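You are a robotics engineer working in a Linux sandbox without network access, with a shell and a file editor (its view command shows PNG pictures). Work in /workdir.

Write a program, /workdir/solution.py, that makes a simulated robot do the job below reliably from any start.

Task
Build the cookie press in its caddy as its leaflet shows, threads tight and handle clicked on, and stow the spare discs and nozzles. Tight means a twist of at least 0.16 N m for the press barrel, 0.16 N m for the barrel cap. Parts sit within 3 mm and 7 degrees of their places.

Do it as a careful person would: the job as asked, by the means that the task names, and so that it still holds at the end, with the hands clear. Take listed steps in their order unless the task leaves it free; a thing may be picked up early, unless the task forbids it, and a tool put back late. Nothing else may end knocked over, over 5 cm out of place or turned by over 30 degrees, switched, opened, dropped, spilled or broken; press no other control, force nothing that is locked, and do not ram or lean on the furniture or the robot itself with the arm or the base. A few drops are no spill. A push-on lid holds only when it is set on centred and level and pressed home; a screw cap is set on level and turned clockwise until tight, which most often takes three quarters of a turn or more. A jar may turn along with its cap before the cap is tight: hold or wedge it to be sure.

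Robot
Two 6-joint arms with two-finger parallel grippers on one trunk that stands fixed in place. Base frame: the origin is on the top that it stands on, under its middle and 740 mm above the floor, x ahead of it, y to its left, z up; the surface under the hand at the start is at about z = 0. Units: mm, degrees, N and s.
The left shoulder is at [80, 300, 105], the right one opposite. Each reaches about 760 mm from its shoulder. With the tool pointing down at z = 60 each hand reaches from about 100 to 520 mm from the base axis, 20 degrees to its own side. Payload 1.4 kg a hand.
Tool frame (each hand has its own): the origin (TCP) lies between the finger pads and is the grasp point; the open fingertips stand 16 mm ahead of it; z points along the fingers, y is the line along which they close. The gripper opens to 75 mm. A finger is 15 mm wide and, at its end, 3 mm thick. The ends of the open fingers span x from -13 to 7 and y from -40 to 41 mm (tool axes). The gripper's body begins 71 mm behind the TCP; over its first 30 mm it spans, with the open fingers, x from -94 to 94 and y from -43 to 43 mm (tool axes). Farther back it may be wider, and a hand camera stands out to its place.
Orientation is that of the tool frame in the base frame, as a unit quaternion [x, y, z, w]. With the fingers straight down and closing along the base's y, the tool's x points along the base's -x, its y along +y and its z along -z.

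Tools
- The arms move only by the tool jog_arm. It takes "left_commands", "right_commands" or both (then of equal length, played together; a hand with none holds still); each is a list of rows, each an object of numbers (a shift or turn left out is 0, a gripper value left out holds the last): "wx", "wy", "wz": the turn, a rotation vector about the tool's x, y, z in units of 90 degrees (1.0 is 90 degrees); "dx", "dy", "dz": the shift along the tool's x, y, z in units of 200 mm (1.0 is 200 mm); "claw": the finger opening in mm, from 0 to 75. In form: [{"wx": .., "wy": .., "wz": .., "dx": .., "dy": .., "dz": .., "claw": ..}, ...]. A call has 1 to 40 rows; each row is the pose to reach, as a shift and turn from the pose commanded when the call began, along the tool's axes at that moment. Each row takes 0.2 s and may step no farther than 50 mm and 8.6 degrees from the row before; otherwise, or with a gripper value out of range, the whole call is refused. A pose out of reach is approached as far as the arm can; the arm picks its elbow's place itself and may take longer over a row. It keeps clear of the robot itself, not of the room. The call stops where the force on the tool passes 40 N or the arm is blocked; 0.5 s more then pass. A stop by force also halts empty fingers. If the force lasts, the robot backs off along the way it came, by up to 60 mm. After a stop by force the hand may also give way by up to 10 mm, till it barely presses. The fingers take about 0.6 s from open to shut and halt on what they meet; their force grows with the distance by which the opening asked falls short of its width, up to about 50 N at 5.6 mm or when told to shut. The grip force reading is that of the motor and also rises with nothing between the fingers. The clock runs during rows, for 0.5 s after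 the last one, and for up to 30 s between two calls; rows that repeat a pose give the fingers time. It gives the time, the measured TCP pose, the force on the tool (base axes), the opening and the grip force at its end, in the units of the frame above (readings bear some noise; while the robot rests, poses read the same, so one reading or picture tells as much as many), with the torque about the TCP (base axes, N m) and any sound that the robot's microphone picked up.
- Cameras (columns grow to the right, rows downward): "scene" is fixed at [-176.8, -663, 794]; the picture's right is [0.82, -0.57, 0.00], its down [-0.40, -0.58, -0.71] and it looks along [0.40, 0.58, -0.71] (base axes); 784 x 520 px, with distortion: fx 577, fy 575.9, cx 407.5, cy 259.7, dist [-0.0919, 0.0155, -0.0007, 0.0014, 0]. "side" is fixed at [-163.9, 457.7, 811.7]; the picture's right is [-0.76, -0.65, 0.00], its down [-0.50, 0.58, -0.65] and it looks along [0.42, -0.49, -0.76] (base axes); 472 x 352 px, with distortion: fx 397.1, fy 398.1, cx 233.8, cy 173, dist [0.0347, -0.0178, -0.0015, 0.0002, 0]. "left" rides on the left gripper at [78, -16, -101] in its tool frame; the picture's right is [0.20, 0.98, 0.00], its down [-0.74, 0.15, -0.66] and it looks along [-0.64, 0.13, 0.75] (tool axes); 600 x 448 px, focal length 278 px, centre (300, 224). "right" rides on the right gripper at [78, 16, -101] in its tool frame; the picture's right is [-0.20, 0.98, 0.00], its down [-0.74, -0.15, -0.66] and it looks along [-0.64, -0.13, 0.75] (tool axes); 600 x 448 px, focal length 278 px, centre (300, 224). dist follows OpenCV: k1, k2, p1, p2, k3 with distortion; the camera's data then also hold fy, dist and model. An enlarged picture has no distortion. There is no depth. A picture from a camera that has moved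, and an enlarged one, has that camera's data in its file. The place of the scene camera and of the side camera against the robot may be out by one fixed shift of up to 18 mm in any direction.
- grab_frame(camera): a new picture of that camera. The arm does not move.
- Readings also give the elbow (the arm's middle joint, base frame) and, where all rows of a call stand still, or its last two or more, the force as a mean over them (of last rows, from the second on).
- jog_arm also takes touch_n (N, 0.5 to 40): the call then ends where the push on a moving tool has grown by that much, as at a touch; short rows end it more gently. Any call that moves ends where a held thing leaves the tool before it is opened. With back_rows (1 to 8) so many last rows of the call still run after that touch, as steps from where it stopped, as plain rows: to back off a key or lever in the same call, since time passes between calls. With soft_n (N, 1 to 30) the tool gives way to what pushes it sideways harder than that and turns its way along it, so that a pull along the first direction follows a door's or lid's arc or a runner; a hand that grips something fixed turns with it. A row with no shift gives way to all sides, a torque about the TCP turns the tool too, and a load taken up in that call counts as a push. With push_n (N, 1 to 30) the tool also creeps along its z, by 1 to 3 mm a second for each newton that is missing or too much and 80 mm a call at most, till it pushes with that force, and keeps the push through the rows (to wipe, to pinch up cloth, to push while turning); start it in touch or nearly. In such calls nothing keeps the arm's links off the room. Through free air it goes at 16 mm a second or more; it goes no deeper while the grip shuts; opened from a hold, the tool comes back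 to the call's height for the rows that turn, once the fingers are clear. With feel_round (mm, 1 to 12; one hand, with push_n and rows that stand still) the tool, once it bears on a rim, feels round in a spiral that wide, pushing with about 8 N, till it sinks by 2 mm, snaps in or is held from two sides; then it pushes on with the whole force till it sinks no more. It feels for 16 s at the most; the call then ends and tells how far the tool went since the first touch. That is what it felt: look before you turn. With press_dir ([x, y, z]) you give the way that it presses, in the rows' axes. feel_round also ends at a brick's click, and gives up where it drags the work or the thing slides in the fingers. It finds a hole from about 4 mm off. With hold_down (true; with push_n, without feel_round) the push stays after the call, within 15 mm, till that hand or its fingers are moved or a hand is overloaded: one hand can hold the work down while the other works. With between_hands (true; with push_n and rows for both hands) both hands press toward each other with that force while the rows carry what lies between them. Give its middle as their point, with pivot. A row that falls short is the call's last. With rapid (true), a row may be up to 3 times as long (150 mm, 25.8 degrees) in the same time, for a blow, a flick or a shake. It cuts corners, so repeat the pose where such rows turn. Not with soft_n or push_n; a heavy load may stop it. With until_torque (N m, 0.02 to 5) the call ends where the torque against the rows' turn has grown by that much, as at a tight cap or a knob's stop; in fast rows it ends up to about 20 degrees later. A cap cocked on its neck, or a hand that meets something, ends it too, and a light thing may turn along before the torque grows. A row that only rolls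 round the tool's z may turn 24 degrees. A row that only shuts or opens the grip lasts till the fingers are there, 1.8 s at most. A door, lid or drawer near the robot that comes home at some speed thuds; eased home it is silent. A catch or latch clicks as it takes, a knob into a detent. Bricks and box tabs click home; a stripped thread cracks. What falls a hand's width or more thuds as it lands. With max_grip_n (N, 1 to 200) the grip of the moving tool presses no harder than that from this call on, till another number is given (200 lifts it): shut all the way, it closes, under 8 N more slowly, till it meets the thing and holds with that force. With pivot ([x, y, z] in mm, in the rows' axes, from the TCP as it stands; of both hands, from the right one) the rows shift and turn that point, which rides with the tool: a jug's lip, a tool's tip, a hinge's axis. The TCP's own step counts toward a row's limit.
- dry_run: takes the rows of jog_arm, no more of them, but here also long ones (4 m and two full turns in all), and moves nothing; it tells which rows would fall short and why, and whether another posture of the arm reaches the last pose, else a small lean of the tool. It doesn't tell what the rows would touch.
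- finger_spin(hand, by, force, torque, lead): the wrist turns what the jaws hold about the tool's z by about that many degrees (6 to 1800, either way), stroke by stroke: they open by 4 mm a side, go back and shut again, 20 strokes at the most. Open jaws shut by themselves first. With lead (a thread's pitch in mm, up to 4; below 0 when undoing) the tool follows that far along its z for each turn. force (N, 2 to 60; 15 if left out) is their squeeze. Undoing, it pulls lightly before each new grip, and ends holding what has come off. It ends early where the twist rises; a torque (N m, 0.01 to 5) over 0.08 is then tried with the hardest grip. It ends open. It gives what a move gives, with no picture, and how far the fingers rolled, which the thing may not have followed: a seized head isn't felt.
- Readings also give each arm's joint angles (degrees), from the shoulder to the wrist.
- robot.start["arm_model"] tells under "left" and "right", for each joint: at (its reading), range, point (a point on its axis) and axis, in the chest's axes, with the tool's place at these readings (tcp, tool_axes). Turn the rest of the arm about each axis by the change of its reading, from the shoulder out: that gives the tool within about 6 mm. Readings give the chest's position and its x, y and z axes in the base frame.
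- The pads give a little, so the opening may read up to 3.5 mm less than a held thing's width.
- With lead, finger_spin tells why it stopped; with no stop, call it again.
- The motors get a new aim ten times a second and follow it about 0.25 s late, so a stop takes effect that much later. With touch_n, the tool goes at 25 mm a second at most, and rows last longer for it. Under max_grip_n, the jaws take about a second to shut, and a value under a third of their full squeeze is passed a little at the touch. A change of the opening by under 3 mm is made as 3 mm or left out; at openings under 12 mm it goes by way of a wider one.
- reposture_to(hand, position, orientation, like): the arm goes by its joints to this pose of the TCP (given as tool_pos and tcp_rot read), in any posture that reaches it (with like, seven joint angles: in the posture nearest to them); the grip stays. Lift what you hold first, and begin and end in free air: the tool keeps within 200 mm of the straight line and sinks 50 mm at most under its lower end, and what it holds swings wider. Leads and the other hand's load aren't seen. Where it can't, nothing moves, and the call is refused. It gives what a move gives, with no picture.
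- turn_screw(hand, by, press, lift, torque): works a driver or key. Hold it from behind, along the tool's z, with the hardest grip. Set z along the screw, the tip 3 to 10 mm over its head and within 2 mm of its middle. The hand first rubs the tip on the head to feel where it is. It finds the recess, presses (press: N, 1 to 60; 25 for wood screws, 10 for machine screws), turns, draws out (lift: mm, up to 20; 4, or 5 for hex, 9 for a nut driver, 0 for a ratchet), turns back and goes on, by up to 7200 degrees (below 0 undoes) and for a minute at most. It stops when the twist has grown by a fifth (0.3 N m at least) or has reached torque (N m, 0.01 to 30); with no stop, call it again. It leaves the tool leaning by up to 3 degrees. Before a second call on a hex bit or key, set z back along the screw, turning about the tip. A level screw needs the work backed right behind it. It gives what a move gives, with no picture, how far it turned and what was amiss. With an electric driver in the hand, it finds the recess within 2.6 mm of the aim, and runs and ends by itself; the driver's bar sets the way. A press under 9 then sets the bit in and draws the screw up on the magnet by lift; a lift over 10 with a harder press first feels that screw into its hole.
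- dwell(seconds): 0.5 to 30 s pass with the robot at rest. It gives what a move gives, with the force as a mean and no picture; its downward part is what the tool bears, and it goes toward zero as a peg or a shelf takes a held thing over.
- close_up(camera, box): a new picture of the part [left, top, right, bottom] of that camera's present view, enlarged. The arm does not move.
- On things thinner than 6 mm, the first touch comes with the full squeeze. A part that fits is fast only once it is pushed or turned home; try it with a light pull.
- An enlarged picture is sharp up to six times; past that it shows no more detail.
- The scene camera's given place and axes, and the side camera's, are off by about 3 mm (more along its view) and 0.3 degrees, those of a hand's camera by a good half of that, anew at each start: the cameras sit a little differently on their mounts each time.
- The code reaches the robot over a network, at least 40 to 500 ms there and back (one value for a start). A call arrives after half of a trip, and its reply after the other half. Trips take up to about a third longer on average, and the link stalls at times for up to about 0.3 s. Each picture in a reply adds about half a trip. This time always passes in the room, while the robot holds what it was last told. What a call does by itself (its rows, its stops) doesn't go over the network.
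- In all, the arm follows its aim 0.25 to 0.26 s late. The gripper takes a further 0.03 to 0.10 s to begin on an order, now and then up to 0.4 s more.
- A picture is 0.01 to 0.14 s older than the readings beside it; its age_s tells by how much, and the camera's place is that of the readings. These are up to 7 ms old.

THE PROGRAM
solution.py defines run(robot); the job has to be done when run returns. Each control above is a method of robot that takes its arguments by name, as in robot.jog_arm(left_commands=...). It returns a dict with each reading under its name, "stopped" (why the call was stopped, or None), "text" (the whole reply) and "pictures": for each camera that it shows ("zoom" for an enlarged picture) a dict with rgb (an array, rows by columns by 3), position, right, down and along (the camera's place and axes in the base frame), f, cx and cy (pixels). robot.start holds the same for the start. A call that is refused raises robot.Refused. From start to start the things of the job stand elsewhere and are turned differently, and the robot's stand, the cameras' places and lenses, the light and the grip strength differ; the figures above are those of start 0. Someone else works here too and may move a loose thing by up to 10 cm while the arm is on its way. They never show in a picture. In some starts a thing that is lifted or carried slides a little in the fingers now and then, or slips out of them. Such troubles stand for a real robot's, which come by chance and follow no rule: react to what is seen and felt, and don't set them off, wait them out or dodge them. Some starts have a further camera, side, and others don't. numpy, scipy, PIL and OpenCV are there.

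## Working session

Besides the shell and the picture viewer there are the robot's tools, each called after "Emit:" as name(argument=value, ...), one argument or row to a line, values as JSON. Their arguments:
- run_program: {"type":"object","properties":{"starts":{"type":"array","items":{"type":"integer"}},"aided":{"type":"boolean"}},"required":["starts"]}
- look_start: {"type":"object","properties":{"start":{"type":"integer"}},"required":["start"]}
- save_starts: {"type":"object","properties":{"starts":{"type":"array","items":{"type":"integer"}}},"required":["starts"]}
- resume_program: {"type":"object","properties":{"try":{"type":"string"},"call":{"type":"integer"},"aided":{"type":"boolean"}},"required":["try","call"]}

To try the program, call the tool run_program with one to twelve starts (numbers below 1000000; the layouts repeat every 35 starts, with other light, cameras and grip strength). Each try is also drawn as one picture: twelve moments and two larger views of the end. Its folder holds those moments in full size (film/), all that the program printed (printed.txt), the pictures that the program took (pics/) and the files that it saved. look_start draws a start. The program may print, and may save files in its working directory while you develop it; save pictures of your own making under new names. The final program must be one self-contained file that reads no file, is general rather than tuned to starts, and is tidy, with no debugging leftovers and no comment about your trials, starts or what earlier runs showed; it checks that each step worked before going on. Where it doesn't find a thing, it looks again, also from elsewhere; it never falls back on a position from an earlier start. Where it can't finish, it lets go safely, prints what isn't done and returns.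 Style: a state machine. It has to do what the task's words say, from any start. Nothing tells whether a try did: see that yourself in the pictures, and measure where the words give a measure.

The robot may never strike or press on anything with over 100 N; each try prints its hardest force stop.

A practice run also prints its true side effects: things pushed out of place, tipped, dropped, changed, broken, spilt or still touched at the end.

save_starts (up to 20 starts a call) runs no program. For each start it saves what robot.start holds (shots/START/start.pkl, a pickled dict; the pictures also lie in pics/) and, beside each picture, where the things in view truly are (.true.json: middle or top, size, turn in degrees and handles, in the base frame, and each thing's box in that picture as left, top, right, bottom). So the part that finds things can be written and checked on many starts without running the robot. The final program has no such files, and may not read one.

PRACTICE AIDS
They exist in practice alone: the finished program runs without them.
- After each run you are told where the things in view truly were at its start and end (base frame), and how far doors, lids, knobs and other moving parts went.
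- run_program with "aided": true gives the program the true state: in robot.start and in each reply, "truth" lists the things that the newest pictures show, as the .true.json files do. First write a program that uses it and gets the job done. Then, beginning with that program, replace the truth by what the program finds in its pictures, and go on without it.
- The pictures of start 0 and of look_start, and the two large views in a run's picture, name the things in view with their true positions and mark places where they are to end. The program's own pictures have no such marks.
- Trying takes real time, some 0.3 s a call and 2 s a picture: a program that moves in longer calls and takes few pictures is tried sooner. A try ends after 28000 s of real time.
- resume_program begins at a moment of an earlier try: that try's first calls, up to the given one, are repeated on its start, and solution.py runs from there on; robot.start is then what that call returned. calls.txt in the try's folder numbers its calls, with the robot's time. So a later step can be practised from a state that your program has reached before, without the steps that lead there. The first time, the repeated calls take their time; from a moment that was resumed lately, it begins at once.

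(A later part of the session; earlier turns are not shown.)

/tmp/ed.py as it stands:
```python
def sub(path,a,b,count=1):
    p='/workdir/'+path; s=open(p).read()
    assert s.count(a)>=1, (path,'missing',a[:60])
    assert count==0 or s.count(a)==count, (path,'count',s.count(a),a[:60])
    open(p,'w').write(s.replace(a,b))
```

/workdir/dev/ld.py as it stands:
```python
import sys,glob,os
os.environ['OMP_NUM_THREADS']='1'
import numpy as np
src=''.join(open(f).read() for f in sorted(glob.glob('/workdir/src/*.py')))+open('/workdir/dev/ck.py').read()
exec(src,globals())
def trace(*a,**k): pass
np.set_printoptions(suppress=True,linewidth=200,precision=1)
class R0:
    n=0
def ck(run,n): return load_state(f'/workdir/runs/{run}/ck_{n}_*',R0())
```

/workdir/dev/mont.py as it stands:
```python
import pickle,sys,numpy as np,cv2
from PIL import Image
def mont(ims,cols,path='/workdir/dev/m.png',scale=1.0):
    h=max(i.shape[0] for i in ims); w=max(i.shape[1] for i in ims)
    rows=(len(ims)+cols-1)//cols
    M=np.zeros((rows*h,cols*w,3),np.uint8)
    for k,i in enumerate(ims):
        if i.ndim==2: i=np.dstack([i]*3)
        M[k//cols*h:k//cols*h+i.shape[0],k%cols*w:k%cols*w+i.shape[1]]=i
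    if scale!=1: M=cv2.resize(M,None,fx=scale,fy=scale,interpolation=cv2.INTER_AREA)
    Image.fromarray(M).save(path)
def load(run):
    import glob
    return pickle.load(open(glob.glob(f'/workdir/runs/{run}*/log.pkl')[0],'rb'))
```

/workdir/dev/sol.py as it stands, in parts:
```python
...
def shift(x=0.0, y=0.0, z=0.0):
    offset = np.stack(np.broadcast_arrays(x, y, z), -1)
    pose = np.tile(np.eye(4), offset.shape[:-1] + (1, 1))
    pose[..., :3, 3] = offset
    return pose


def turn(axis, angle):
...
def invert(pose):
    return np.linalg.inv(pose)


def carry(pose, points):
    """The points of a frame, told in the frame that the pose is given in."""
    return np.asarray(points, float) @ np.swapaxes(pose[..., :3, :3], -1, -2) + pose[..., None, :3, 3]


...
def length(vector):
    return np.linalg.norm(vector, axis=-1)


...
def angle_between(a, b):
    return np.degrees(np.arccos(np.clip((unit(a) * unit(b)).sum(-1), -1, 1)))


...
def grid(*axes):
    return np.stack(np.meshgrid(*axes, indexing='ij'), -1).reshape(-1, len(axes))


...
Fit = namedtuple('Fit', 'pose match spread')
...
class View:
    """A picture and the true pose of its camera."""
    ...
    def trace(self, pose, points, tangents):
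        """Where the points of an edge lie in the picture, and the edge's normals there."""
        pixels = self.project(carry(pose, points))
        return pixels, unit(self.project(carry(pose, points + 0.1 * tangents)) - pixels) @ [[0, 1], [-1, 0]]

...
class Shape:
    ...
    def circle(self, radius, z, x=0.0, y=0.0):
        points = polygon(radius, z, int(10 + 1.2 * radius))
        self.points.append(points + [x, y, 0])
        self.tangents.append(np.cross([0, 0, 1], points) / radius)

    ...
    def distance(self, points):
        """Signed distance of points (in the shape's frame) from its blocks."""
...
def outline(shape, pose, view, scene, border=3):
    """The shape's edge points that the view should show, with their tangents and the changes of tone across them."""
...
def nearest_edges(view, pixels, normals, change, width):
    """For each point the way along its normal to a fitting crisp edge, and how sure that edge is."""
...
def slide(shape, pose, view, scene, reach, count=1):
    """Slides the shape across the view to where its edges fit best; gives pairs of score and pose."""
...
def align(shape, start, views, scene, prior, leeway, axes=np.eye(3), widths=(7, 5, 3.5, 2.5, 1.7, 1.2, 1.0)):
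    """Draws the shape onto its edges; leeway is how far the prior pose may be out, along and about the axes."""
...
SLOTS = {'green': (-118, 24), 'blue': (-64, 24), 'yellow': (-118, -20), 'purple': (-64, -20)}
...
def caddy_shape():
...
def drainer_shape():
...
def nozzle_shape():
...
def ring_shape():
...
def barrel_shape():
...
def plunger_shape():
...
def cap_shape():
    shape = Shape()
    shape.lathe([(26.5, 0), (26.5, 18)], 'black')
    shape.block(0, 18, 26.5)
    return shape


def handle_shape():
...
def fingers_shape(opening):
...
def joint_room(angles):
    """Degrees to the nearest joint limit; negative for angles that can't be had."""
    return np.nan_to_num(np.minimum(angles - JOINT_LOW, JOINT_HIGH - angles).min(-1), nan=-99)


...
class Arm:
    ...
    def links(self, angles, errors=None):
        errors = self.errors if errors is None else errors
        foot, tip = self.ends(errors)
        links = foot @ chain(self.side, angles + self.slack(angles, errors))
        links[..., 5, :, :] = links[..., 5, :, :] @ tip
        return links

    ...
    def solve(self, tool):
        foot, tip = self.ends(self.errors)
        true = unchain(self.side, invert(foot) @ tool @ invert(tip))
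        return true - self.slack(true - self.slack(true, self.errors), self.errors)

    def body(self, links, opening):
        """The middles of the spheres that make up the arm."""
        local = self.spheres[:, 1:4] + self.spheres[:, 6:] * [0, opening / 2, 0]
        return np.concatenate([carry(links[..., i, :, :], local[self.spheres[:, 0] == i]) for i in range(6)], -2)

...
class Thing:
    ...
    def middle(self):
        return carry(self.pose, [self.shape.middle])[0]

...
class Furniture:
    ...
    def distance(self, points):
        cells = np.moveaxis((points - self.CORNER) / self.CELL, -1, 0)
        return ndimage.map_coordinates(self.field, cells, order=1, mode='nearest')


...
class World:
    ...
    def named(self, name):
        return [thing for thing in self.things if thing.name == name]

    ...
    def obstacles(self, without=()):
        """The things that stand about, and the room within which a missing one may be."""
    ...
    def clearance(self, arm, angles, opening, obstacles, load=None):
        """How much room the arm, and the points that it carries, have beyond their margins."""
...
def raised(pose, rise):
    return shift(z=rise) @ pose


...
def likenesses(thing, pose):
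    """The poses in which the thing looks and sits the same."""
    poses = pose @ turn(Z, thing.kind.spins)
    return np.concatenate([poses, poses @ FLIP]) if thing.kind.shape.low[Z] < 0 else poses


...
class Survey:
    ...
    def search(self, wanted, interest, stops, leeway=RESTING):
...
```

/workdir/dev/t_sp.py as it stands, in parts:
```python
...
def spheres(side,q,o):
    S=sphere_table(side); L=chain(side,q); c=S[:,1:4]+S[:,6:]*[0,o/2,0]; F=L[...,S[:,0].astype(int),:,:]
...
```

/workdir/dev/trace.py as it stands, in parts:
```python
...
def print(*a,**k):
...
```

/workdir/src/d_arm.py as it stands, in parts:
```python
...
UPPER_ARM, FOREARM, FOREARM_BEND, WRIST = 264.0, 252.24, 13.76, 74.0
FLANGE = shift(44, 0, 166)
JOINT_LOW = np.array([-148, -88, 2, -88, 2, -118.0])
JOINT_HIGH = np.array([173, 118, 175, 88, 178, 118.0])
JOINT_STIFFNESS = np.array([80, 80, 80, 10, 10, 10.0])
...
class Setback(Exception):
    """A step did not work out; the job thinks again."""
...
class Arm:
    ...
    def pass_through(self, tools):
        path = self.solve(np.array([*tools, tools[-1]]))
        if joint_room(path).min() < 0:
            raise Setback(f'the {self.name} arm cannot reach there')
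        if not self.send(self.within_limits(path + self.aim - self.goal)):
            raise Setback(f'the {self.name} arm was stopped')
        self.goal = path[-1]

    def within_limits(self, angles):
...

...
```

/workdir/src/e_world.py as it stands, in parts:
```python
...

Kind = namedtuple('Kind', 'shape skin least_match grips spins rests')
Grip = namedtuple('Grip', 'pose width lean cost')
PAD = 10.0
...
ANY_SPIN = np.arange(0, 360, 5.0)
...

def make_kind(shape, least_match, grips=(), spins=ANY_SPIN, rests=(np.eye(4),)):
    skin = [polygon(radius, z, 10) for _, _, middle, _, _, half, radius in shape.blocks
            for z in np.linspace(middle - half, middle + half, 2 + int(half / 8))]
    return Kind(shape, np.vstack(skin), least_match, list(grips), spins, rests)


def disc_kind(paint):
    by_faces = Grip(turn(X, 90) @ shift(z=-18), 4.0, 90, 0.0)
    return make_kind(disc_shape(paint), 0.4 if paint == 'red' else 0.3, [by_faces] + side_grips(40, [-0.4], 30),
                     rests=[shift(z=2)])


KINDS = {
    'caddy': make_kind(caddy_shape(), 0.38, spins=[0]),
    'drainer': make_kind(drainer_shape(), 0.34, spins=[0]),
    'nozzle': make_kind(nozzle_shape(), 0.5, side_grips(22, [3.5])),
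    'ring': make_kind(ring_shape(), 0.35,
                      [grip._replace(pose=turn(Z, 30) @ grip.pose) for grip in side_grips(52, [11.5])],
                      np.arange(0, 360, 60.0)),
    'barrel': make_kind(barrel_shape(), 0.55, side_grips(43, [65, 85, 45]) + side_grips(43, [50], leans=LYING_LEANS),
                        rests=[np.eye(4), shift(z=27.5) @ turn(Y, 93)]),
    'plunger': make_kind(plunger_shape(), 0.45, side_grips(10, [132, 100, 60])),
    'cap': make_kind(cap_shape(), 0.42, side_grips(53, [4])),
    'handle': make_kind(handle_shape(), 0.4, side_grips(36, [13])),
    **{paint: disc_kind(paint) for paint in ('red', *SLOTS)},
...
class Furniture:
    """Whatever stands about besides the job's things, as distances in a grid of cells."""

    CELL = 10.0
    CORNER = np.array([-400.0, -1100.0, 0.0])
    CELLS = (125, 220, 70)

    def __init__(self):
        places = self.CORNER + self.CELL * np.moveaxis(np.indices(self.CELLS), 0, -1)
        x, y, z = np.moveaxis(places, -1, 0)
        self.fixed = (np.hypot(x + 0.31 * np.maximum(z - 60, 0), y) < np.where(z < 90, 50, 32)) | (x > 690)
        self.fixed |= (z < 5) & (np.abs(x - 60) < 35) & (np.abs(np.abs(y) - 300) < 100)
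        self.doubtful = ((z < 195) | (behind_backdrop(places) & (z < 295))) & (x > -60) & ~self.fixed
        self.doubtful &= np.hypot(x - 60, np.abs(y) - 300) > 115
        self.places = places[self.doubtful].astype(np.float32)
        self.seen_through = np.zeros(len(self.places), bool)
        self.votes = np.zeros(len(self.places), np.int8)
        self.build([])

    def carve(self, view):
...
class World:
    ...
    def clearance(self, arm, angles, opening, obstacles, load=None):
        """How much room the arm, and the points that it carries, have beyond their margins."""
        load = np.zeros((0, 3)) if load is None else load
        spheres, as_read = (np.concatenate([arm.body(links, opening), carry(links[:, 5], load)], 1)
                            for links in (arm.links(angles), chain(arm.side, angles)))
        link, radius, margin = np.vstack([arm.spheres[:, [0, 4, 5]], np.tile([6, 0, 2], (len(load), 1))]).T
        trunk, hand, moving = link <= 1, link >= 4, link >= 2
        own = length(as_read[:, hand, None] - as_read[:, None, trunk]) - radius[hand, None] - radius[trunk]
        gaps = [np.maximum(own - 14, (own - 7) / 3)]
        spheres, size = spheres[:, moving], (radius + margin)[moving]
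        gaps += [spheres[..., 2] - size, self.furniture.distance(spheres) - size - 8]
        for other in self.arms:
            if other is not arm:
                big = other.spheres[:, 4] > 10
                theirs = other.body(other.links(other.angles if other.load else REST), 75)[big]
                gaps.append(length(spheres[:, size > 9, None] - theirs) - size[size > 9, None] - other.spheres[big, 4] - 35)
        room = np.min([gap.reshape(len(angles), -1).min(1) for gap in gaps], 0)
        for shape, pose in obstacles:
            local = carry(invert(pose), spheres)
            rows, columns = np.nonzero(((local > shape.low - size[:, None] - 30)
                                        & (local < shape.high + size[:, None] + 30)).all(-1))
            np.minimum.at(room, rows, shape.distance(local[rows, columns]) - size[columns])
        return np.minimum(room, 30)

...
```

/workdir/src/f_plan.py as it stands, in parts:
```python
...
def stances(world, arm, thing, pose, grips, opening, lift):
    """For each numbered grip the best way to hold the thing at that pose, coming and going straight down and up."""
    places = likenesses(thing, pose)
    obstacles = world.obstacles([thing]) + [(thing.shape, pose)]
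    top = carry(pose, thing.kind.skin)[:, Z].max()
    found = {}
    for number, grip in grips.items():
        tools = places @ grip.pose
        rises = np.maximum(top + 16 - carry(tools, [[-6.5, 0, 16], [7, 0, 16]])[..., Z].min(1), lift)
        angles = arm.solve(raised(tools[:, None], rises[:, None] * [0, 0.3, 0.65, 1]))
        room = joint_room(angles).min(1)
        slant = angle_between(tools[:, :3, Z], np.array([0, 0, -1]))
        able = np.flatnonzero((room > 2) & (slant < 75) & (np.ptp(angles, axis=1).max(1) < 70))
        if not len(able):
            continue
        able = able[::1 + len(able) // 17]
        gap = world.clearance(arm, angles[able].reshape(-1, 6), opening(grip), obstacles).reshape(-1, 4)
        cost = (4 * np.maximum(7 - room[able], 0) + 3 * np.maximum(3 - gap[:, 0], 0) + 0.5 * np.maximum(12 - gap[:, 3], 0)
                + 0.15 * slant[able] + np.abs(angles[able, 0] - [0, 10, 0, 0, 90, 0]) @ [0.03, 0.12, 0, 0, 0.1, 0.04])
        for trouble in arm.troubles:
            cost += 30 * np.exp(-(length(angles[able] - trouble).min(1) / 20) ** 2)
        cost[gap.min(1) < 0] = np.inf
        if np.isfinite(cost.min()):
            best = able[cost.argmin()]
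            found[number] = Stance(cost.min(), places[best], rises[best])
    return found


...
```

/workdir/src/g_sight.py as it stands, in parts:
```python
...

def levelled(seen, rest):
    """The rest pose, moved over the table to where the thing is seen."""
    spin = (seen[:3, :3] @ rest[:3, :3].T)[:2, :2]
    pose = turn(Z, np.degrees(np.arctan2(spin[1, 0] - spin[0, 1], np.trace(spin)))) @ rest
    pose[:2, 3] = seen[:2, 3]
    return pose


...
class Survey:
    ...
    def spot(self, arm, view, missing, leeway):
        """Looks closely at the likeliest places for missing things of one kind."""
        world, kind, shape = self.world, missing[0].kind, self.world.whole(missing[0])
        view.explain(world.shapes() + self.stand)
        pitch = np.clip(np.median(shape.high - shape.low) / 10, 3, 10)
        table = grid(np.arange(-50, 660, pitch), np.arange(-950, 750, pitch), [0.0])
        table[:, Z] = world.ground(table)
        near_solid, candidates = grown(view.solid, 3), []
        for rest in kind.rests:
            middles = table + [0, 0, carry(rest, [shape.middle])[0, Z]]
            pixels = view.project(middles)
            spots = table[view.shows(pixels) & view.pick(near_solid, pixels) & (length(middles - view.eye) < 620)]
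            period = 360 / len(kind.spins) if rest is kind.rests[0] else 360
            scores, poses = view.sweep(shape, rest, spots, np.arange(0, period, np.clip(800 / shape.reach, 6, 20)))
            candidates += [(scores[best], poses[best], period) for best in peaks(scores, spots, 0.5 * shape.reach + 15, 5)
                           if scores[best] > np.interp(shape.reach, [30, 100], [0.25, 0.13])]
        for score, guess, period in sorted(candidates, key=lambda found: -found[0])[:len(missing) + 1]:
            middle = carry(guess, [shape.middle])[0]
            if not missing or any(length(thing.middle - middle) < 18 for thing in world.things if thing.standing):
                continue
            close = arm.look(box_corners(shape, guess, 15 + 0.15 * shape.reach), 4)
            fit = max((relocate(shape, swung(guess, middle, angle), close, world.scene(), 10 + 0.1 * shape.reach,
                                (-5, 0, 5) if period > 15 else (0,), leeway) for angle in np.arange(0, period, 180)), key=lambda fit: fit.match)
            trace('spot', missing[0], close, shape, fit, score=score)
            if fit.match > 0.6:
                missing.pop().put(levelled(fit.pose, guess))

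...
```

View /workdir/dev/m.png

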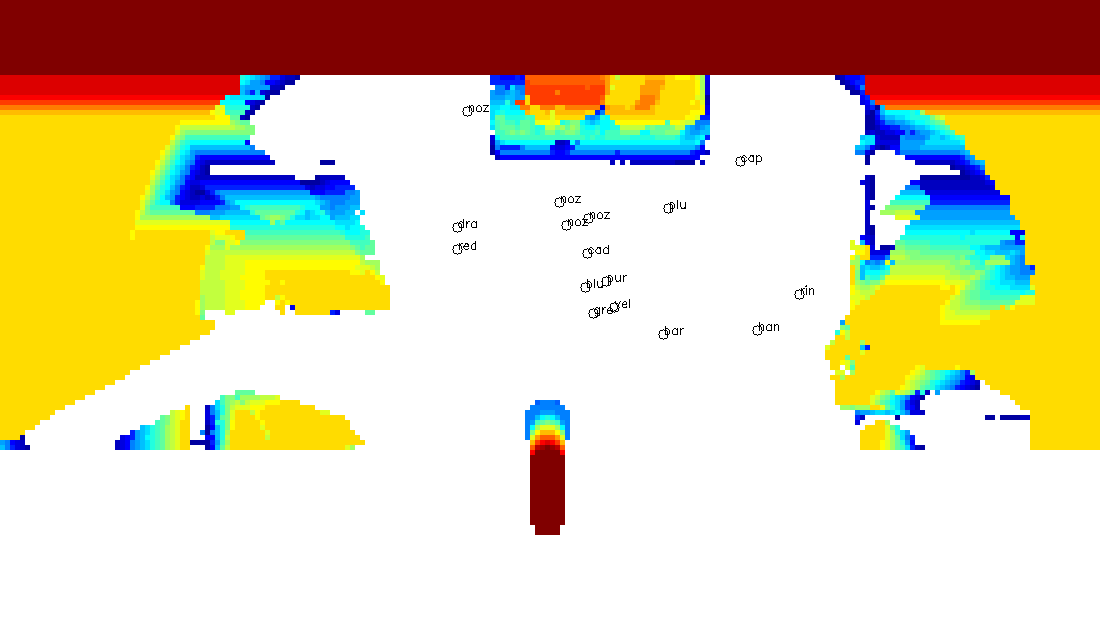

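View /workdir/runs/029_start6/film.png

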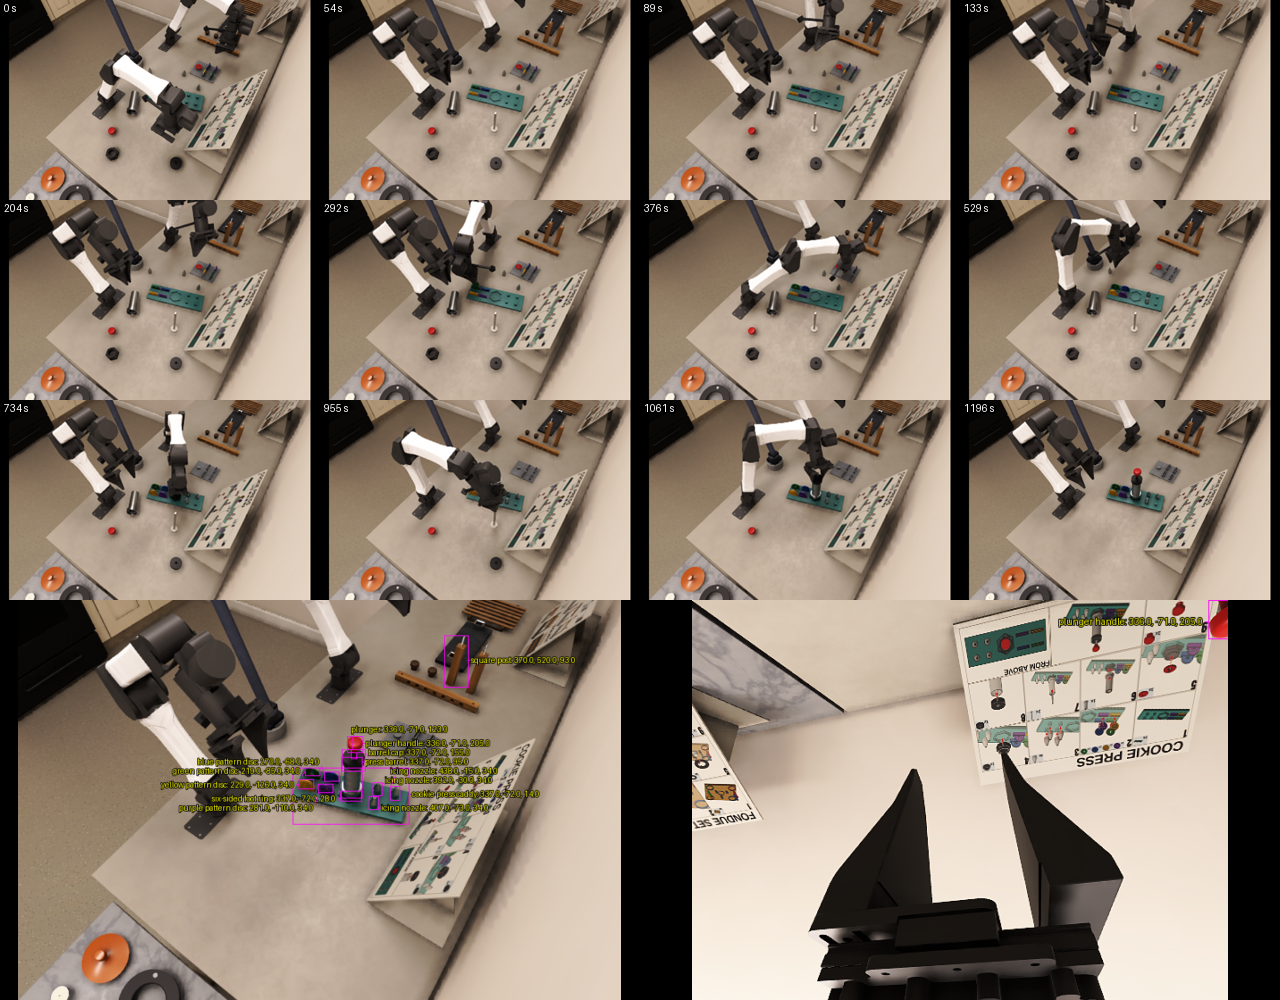

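```bash
cd /workdir/dev; cat > s6.py <<'E'
from ld import *
job=ck('029_start6',308); W=job.world; F=W.furniture
t=[t for t in W.named('nozzle') if t.middle[0]>600][0]; arm=job.arms[0]
for pose in (t.pose, shift(615,175)):
  for grip in t.kind.grips:
    places=likenesses(t,pose); tools=places@grip.pose
    ang=arm.solve(raised(tools[:,None],52*np.array([0,0.3,0.65,1])))
    room=joint_room(ang).min(1); able=np.flatnonzero(room>2)
    if not len(able): print(grip.lean,'unreachable'); continue
    gap=W.clearance(arm,ang[able].reshape(-1,6),46,W.obstacles([t])+[(t.shape,pose)]).reshape(-1,4)
    b=gap.min(1).argmax(); s=arm.body(arm.links(ang[able[b]]),46); d=F.distance(s)-arm.spheres[:,4]-arm.spheres[:,5]-8; d[:,arm.spheres[:,0]<2]=99
    i,j=np.unravel_index(d.argmin(),d.shape)
    print(grip.lean,len(able),gap[b],ang[able[b],0],'worst',s[i,j],arm.spheres[j,[0,4,5]])
E
OMP_NUM_THREADS=1 python s6.py; grep -E 'spot nozzle' ../runs/029_start6/log.txt | cut -c1-150
```

```text
0 unreachable
10 unreachable
20 unreachable
30 3 [-11.7  -9.3  -5.5  -0.4] [13.5 58.1 44.6 50.7 93.1 -0.7] worst [628.1 123.3 101. ] [ 5. 13.  4.]
40 19 [-5.2 -0.8  4.   1.5] [  6.9  57.5  47.8  50.4  60.1 -49.1] worst [598.9 129.5 117.8] [ 5. 13.  4.]
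50 23 [-5.9 -3.2 -3.5 -4.9] [  3.4  57.9  50.7  48.   46.3 -59.2] worst [307.7 281.4 257.5] [ 2. 54. 15.]
60 25 [-31.  -26.7 -29.5 -29.5] [ 22.9  44.6  84.2   6.4 132.   25.5] worst [569.6 104.3 101.8] [ 5. 20.  6.]
70 27 [-55.9 -47.5 -39.7 -39. ] [ 27.4  56.3  65.8  24.7 155.6  45.6] worst [554.1  90.7  94.5] [ 5. 36. 10.]
-15 unreachable
-30 1 [-11.3 -11.5 -12.3 -13.4] [  1.3  62.2  45.   63.5  63.1 110.9] worst [319.7 290.2 235.8] [ 2. 54. 15.]
-45 2 [-12.5 -10.9  -8.8  -7.2] [ -1.7  58.2  61.8  44.6  48.7 112. ] worst [312.5 304.3 255.5] [ 2. 54. 15.]
-60 3 [-37.4 -22.4 -20.4 -18.5] [ -4.2  64.2  60.7  38.   32.6 108.7] worst [326.3 316.2 230.3] [ 2. 54. 15.]
0 unreachable
10 unreachable
20 unreachable
30 11 [3.2 4.  5.  9.2] [13.  54.8 50.6 48.6 97.5  7. ] worst [608.1 147.  112.1] [ 5. 20.  6.]
40 21 [ 3.6  5.5  7.8 12.7] [13.1 43.7 74.9 25.  96.3  1.8] worst [626.7 137.8 117.8] [ 5. 13.  4.]
50 24 [-5.9 -3.7 -3.6 -4.7] [  1.9  56.4  53.4  49.   45.3 -62.1] worst [303.2 288.6 265.7] [ 2. 54. 15.]
60 26 [-31.  -25.9 -26.7 -26.7] [ 23.7  49.5  72.6  24.8 142.4  41.6] worst [577.9 107.3 101.8] [ 5. 20.  6.]
70 28 [-55.9 -40.3 -36.7 -37.7] [ 26.4  52.1  74.4  17.3 154.4  42.2] worst [528.7  66.1  27.1] [ 5. 23.  8.]
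-15 unreachable
-30 2 [-6.1 -4.9 -3.9 -3.8] [  0.2  55.8  57.4  56.   63.8 114.3] worst [305.1 295.8 266.2] [ 2. 54. 15.]
-45 4 [-10.   -1.7   2.1   5.7] [ -2.9  53.   72.1  37.   49.8 115.8] worst [299.5 309.2 274.4] [ 2. 54. 15.]
-60 5 [-37.4 -27.3 -25.  -22.4] [ -5.9  64.2  60.3  42.2  31.8 104.3] worst [325.7 324.2 230.3] [ 2. 54. 15.]
35    [14] spot nozzle m=0.79 score 0.61 at [117.2  -0.3  -0.1] err [ 1.   3.3 -0.1] tilt 0 incaddy [-192.5  133.1   20. ]
39    [15] spot nozzle m=0.77 score 0.67 at [411.7  41.2  -0.5] err [-2.4 -2.1 -0.5] tilt 0 incaddy [107.   96.9  20. ]
40    [16] spot nozzle m=0.74 score 0.35 at [294.1  87.6  -0.5] err [-1.  -1.1 -0.5] tilt 0 incaddy [  4.8 173.2  20. ]
49    [20] spot nozzle m=0.32 score 0.35 at [ 216.8 -243.3   -0.1] err [ 100.8 -239.6   -0.1] tilt 0 incaddy [-192.5  133.1   20. ]
53    [22] spot nozzle m=0.23 score 0.26 at [ 39.5 461.7  -0.1] err [-255.4  373.    -0.1] tilt 0 incaddy [  4.8 173.2  20. ]
65    [23] spot nozzle m=0.35 score 0.37 at [ -13.3 -382.4   -0.6] err [-129.3 -378.7   -0.6] tilt 0 incaddy [-192.5  133.1   20. ]
66    [24] spot nozzle m=0.30 score 0.26 at [  78.7 -836.6   -0.4] err [ -37.4 -832.8   -0.4] tilt 0 incaddy [-192.5  133.1   20. ]
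73    [25] spot nozzle m=0.35 score 0.34 at [ 190.  -316.7   -0.2] err [  73.8 -313.    -0.2] tilt 0 incaddy [-192.5  133.1   20. ]
79    [26] spot nozzle m=0.72 score 0.35 at [126.5  19.   -0.5] err [10.1 22.5 -0.5] tilt 0 incaddy [-192.5  133.1   20. ]
290    [78] spot nozzle m=0.73 score 0.61 at [622.2 160.7  -0.1] err [ 5.1 -4.6 -0.1] tilt 0 incaddy [338.1 154.9  20. ]
```

```bash
cd /workdir; cat > dev/sp2.py <<'E'
import re,glob,sys,collections,numpy as np
E=[]
for f in sorted(sum((glob.glob(f'/workdir/runs/{r}*/log.txt') for r in sys.argv[1:]),[])):
    for l in open(f):
        m=re.search(r'\[(\d+)\] spot (\w+) m=([\d.]+) score ([\d.]+) at \[([^\]]*)\] err \[([^\]]*)\]',l)
        if m and float(m.group(3))>0.6:
            e=np.array(m.group(6).split(),float); E.append((round(np.linalg.norm(e[:2]),1),m.group(2),f.split('/')[3],m.group(5)))
e=np.array([x[0] for x in E]); print(len(e),np.percentile(e,[25,50,75,90,95,99]))
for x in sorted(E)[::-1][:14]: print(x)
E
python dev/sp2.py 025 029
```

```text
109 [ 1.3   2.2   3.4   4.42  5.36 23.3 ]
(np.float64(474.4), 'barrel', '025_start25', '617.5 118.   27.8')
(np.float64(24.7), 'nozzle', '029_start6', '126.5  19.   -0.5')
(np.float64(7.2), 'handle', '025_start25', ' 291.3 -328.4   -1.6')
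(np.float64(6.9), 'nozzle', '029_start6', '622.2 160.7  -0.1')
(np.float64(5.5), 'nozzle', '025_start25', '195.9 482.3  -0.1')
(np.float64(5.4), 'nozzle', '025_start32', '317.5 380.6  -1.1')
(np.float64(5.3), 'ring', '025_start28', '457.7 -98.4  -0.6')
(np.float64(5.3), 'barrel', '025_start32', ' 550.6 -279.4   26.5')
(np.float64(5.2), 'nozzle', '029_start0', '464.5 278.7  -0.1')
(np.float64(4.7), 'nozzle', '029_start19', '153.6 301.5  -0.6')
(np.float64(4.5), 'plunger', '025_start1', ' 325.  -618.3   -0.3')
(np.float64(4.4), 'ring', '029_start0', ' 141.9 -148.    -1.1')
(np.float64(4.3), 'nozzle', '025_start25', '536.2 278.1  -0.4')
(np.float64(4.2), 'cap', '029_start6', ' 521.2 -385.3   -0.8')
```

```bash
cd /workdir; cat > /tmp/e1.py <<'E'
exec(open('/tmp/ed.py').read())
# robot's own foot box
sub('src/e_world.py',"""        gaps = [np.maximum(own - 14, (own - 7) / 3)]
""","""        foot = np.maximum(np.abs(as_read[:, link == 5] - [60, arm.side * 300, 0]) - FOOT_BOX, 0)
        foot = length(foot) - radius[link == 5]
        gaps = [np.maximum(own - 14, (own - 7) / 3), np.maximum(foot - 14, (foot - 5) / 4)]
""")
sub('src/e_world.py',"self.furniture.distance(spheres) - size - 8]","self.furniture.distance(spheres) - size - self.furniture.margin]")
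sub('src/e_world.py',"""    CELLS = (125, 220, 70)
""","""    CELLS = (125, 220, 70)
    MARGIN = 8.0
""")
sub('src/e_world.py',"""        self.votes = np.zeros(len(self.places), np.int8)
""","""        self.votes = np.zeros(len(self.places), np.int8)
        self.margin = self.MARGIN
""")
sub('src/d_arm.py',"""FLANGE = shift(44, 0, 166)
""","""FLANGE = shift(44, 0, 166)
FOOT_BOX = (36, 100, 50)
""")
sub('src/f_plan.py',"3 * np.maximum(3 - gap[:, 0], 0)","5 * np.maximum(3 - gap[:, 0], 0)")
sub('src/d_arm.py',"""        if joint_room(path).min() < 0:
            raise Setback(f'the {self.name} arm cannot reach there')
""","""        if joint_room(path).min() < -4:
            raise Setback(f'the {self.name} arm cannot reach there')
        path = self.within_limits(path)
""")
# kinds: match that proves a thing anywhere
sub('src/e_world.py',"'shape skin least_match grips spins rests'","'shape skin least_match sure_match grips spins rests'")
sub('src/e_world.py',"""def make_kind(shape, least_match, grips=(), spins=ANY_SPIN, rests=(np.eye(4),)):
""","""def make_kind(shape, matches, grips=(), spins=ANY_SPIN, rests=(np.eye(4),)):
    \"\"\"matches tells how well the edges must fit where the thing is expected, and how well anywhere else.\"\"\"
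""")
sub('src/e_world.py',"np.vstack(skin), least_match, list(grips)","np.vstack(skin), *matches, list(grips)")
sub('src/e_world.py',"0.4 if paint == 'red' else 0.3,","(0.4 if paint == 'red' else 0.3, 0.52),")
sub('src/e_world.py',"caddy_shape(), 0.38,","caddy_shape(), (0.38, 0.6),")
sub('src/e_world.py',"drainer_shape(), 0.34,","drainer_shape(), (0.34, 0.57),")
sub('src/e_world.py',"nozzle_shape(), 0.5,","nozzle_shape(), (0.5, 0.6),")
sub('src/e_world.py',"ring_shape(), 0.35,","ring_shape(), (0.35, 0.48),")
sub('src/e_world.py',"barrel_shape(), 0.55,","barrel_shape(), (0.55, 0.62),")
sub('src/e_world.py',"plunger_shape(), 0.45,","plunger_shape(), (0.45, 0.64),")
sub('src/e_world.py',"cap_shape(), 0.42,","cap_shape(), (0.42, 0.56),")
sub('src/e_world.py',"handle_shape(), 0.4,","handle_shape(), (0.36, 0.52),")
sub('src/g_sight.py',"if fit.match > 0.6:","if fit.match > kind.sure_match:")
sub('src/g_sight.py',"length(thing.middle - middle) < 18","length(thing.middle - middle) < 28")
sub('src/g_sight.py','''def levelled(seen, rest):''','''def slid_fit(shape, pose, pads, views, scene, leeway):
    """The best fit of a held thing that may have swung round the pads and slid between them."""
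    def pinched(tried):
        return shape.distance(carry(invert(tried), [pads[:3, 3]]))[0] < 2

    poses = [pads @ turn(Y, angle) @ invert(pads) @ pose @ shift(z=along)
             for angle, along in grid(np.arange(-84, 85, 6), np.arange(-72, 73, 12))]
    starts = sorted((slide(shape, tried, views[0], scene, 10)[0] for tried in poses if pinched(tried)),
                    key=lambda found: -found[0])
    fits = [Fit(pose, 0.0, None)]
    for _, start in starts[:5]:
        prior = shift(*-pads[:3, Y] * ((start - pose)[:3, 3] @ pads[:3, Y])) @ start
        fits.append(align(shape, start, views, scene, prior, np.maximum(leeway, (8, 0, 8, 0, 8, 0)), pads[:3, :3]))
    return max(fits, key=lambda fit: fit.match * pinched(fit.pose))


def levelled(seen, rest):''')
E
python /tmp/e1.py; cd dev; cat slides.py; cat > s7.py <<'E'
from ld import *
import time
NAMES={'cookie press caddy':'caddy','six-sided foot ring':'ring','plunger':'plunger','icing nozzle':'nozzle','press barrel':'barrel','barrel cap':'cap','plunger handle':'handle','disc drainer':'drainer',**{c+' pattern disc':c for c in('red',*SLOTS)}}
def load(f):
    d=pickle.load(open(f,'rb')); pic=dict(d['pic']); pic['rgb']=cv2.imdecode(pic['rgb'],1); d['view']=View(pic,d['cam']); return d
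if __name__=='__main__':
  for f in sorted(sum((glob.glob(f'/workdir/runs/{r}*/d*.pkl') for r in sys.argv[2:]),[])):
    d=pickle.load(open(f,'rb'))
    if d['kind']!='in hand' or d['name'] not in sys.argv[1].split(','): continue
    d=load(f); pose=[p for n,p,me,b in d['things'] if me][0]; sh=KINDS[d['name']].shape
    scene=[(KINDS[n].shape,p) for n,p,me,b in d['things'] if p is not None and not me]+[(fingers_shape(d['opening']),d['tool'])]
    t0=time.time(); lee=(2.5,0.7,2.5,0.7,2.5,0.7)
    fit=slid_fit(sh,pose,d['tool']@shift(z=PAD),[d['view']],scene,lee)
    cad=[p for n,p,me,b in d['things'] if n=='caddy'][0]; tr=[t for t in d['truth'] if NAMES.get(t['name'])==d['name']]
    m=carry(fit.pose,[sh.middle])[0]
    err=min([m-carry(cad@invert(d['C']),[t['centre']])[0] for t in tr],key=length) if tr and cad is not None else None
    print(f[14:],d['name'],f"nom {d['fit'][1]:.2f} slid {fit.match:.2f}",'moved',round(length((m-carry(pose,[sh.middle])[0]))),round(angle_between(fit.pose[:3,2],pose[:3,2])),'err',err,round(time.time()-t0,1))
E
OMP_NUM_THREADS=1 python s7.py barrel,plunger 029
```

```text
import re,glob,sys,numpy as np,collections
M=collections.defaultdict(list); n=0
for f in sorted(glob.glob('/workdir/runs/0*/log.txt')):
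    run=f.split('/')[-2]
    if run[:3]<sys.argv[1]: continue
    fresh=False
    for l in open(f):
        if re.match(r'\d+\s+grasp \d',l): fresh=True
        if 'left the' in l or 'thud' in l: print(run,l.strip()[:150])
        m=re.search(r'\[(\d+)\] in hand (\w+) m=([\d.]+) moved \[(.*?)\] err \[(.*?)\] tilt (\d+)',l)
        if m and fresh:
            fresh=False; n+=1; mv=np.array(m[4].split(),float); e=np.array(m[5].split(),float); d=mv[:3]-e
            M[m[2]].append(float(m[3]))
            if np.linalg.norm(d[:2])>4.5 or abs(d[2])>6 or np.abs(mv[3:]).max()>3 or min(abs(int(m[6])-k) for k in(0,90,180))>4: print(run,m[1],m[2],m[3],'true slide',d.round(1),'rot',mv[3:],'tilt',m[6])
print(n)
for k,v in M.items(): print(k,np.sort(v))
029_start0/d113.pkl barrel nom 0.64 slid 0.60 moved 56 80 err [-5.6 54.  -9.9] 4.8
029_start0/d116.pkl barrel nom 0.72 slid 0.73 moved 3 0 err [-1.1  0.5  0.1] 5.2
029_start0/d123.pkl plunger nom 0.85 slid 0.85 moved 4 1 err [1.2 2.  1.7] 1.2
029_start24/d106.pkl barrel nom 0.72 slid 0.73 moved 4 0 err [-0.5  0.1 -3.4] 4.9
029_start24/d109.pkl barrel nom 0.43 slid 0.81 moved 46 1 err [ 0.5 -1.1 -1.2] 4.6
029_start24/d131.pkl barrel nom 0.33 slid 0.69 moved 45 54 err [ 26.1 -76.6   9.6] 4.3
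029_start27/d101.pkl barrel nom 0.73 slid 0.73 moved 3 0 err [ 0.2  0.1 -3.7] 4.9
029_start27/d104.pkl barrel nom 0.71 slid 0.70 moved 4 1 err [ 0.7 -1.9 -1.4] 5.1
029_start27/d111.pkl plunger nom 0.83 slid 0.83 moved 3 0 err [-0.2  1.2  1.8] 1.1
029_start6/d094.pkl barrel nom 0.74 slid 0.74 moved 1 0 err [-1.9  1.   1. ] 4.8
029_start6/d097.pkl barrel nom 0.70 slid 0.70 moved 2 2 err [ 2.3  1.2 -1. ] 4.9
029_start6/d104.pkl plunger nom 0.83 slid 0.00 moved 0 0 err [-0.8 -1.   1.3] 0.0
```

```bash
cd /workdir/dev; cat > s8.py <<'E'
from s7 import *
from mont import mont
def draw(v,sh,pose,scene):
    im=(255*(np.clip(v.rgb,0,255)/255)**0.7).astype(np.uint8); P,n,e=outline(sh,pose,v,scene)
    if len(P):
        uv,n=v.trace(pose,P,n)
        for p,ok in zip(uv,nearest_edges(v,uv,n,e,0.8)[1]>0.5): cv2.circle(im,tuple((p*8).round().astype(int)),12,(0,255,0) if ok else (255,0,255),-1,cv2.LINE_AA,3)
    return im
if __name__=='__main__':
  ims=[]
  for f in sys.argv[1:]:
    d=load(f'/workdir/runs/{f}.pkl'); pose=[p for n,p,me,b in d['things'] if me][0]; sh=KINDS[d['name']].shape
    scene=[(KINDS[n].shape,p) for n,p,me,b in d['things'] if p is not None and not me]+[(fingers_shape(d['opening']),d['tool'])]
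    print(carry(invert(pose),[(d['tool']@shift(z=PAD))[:3,3]]), d['opening'])
    fit=slid_fit(sh,pose,d['tool']@shift(z=PAD),[d['view']],scene,(2.5,0.7,2.5,0.7,2.5,0.7))
    ims+=[draw(d['view'],sh,pose,scene),draw(d['view'],sh,fit.pose,scene)]
  mont(ims,2,scale=0.8)
E
OMP_NUM_THREADS=1 python s8.py 029_start24/d131 029_start0/d113 029_start6/d104
```

```text
[[-2.8  0.1 76.6]] 41.1
[[ 1.1  0.  73.4]] 41.1
[[161.7 342.2 151.8]] 12.2
```

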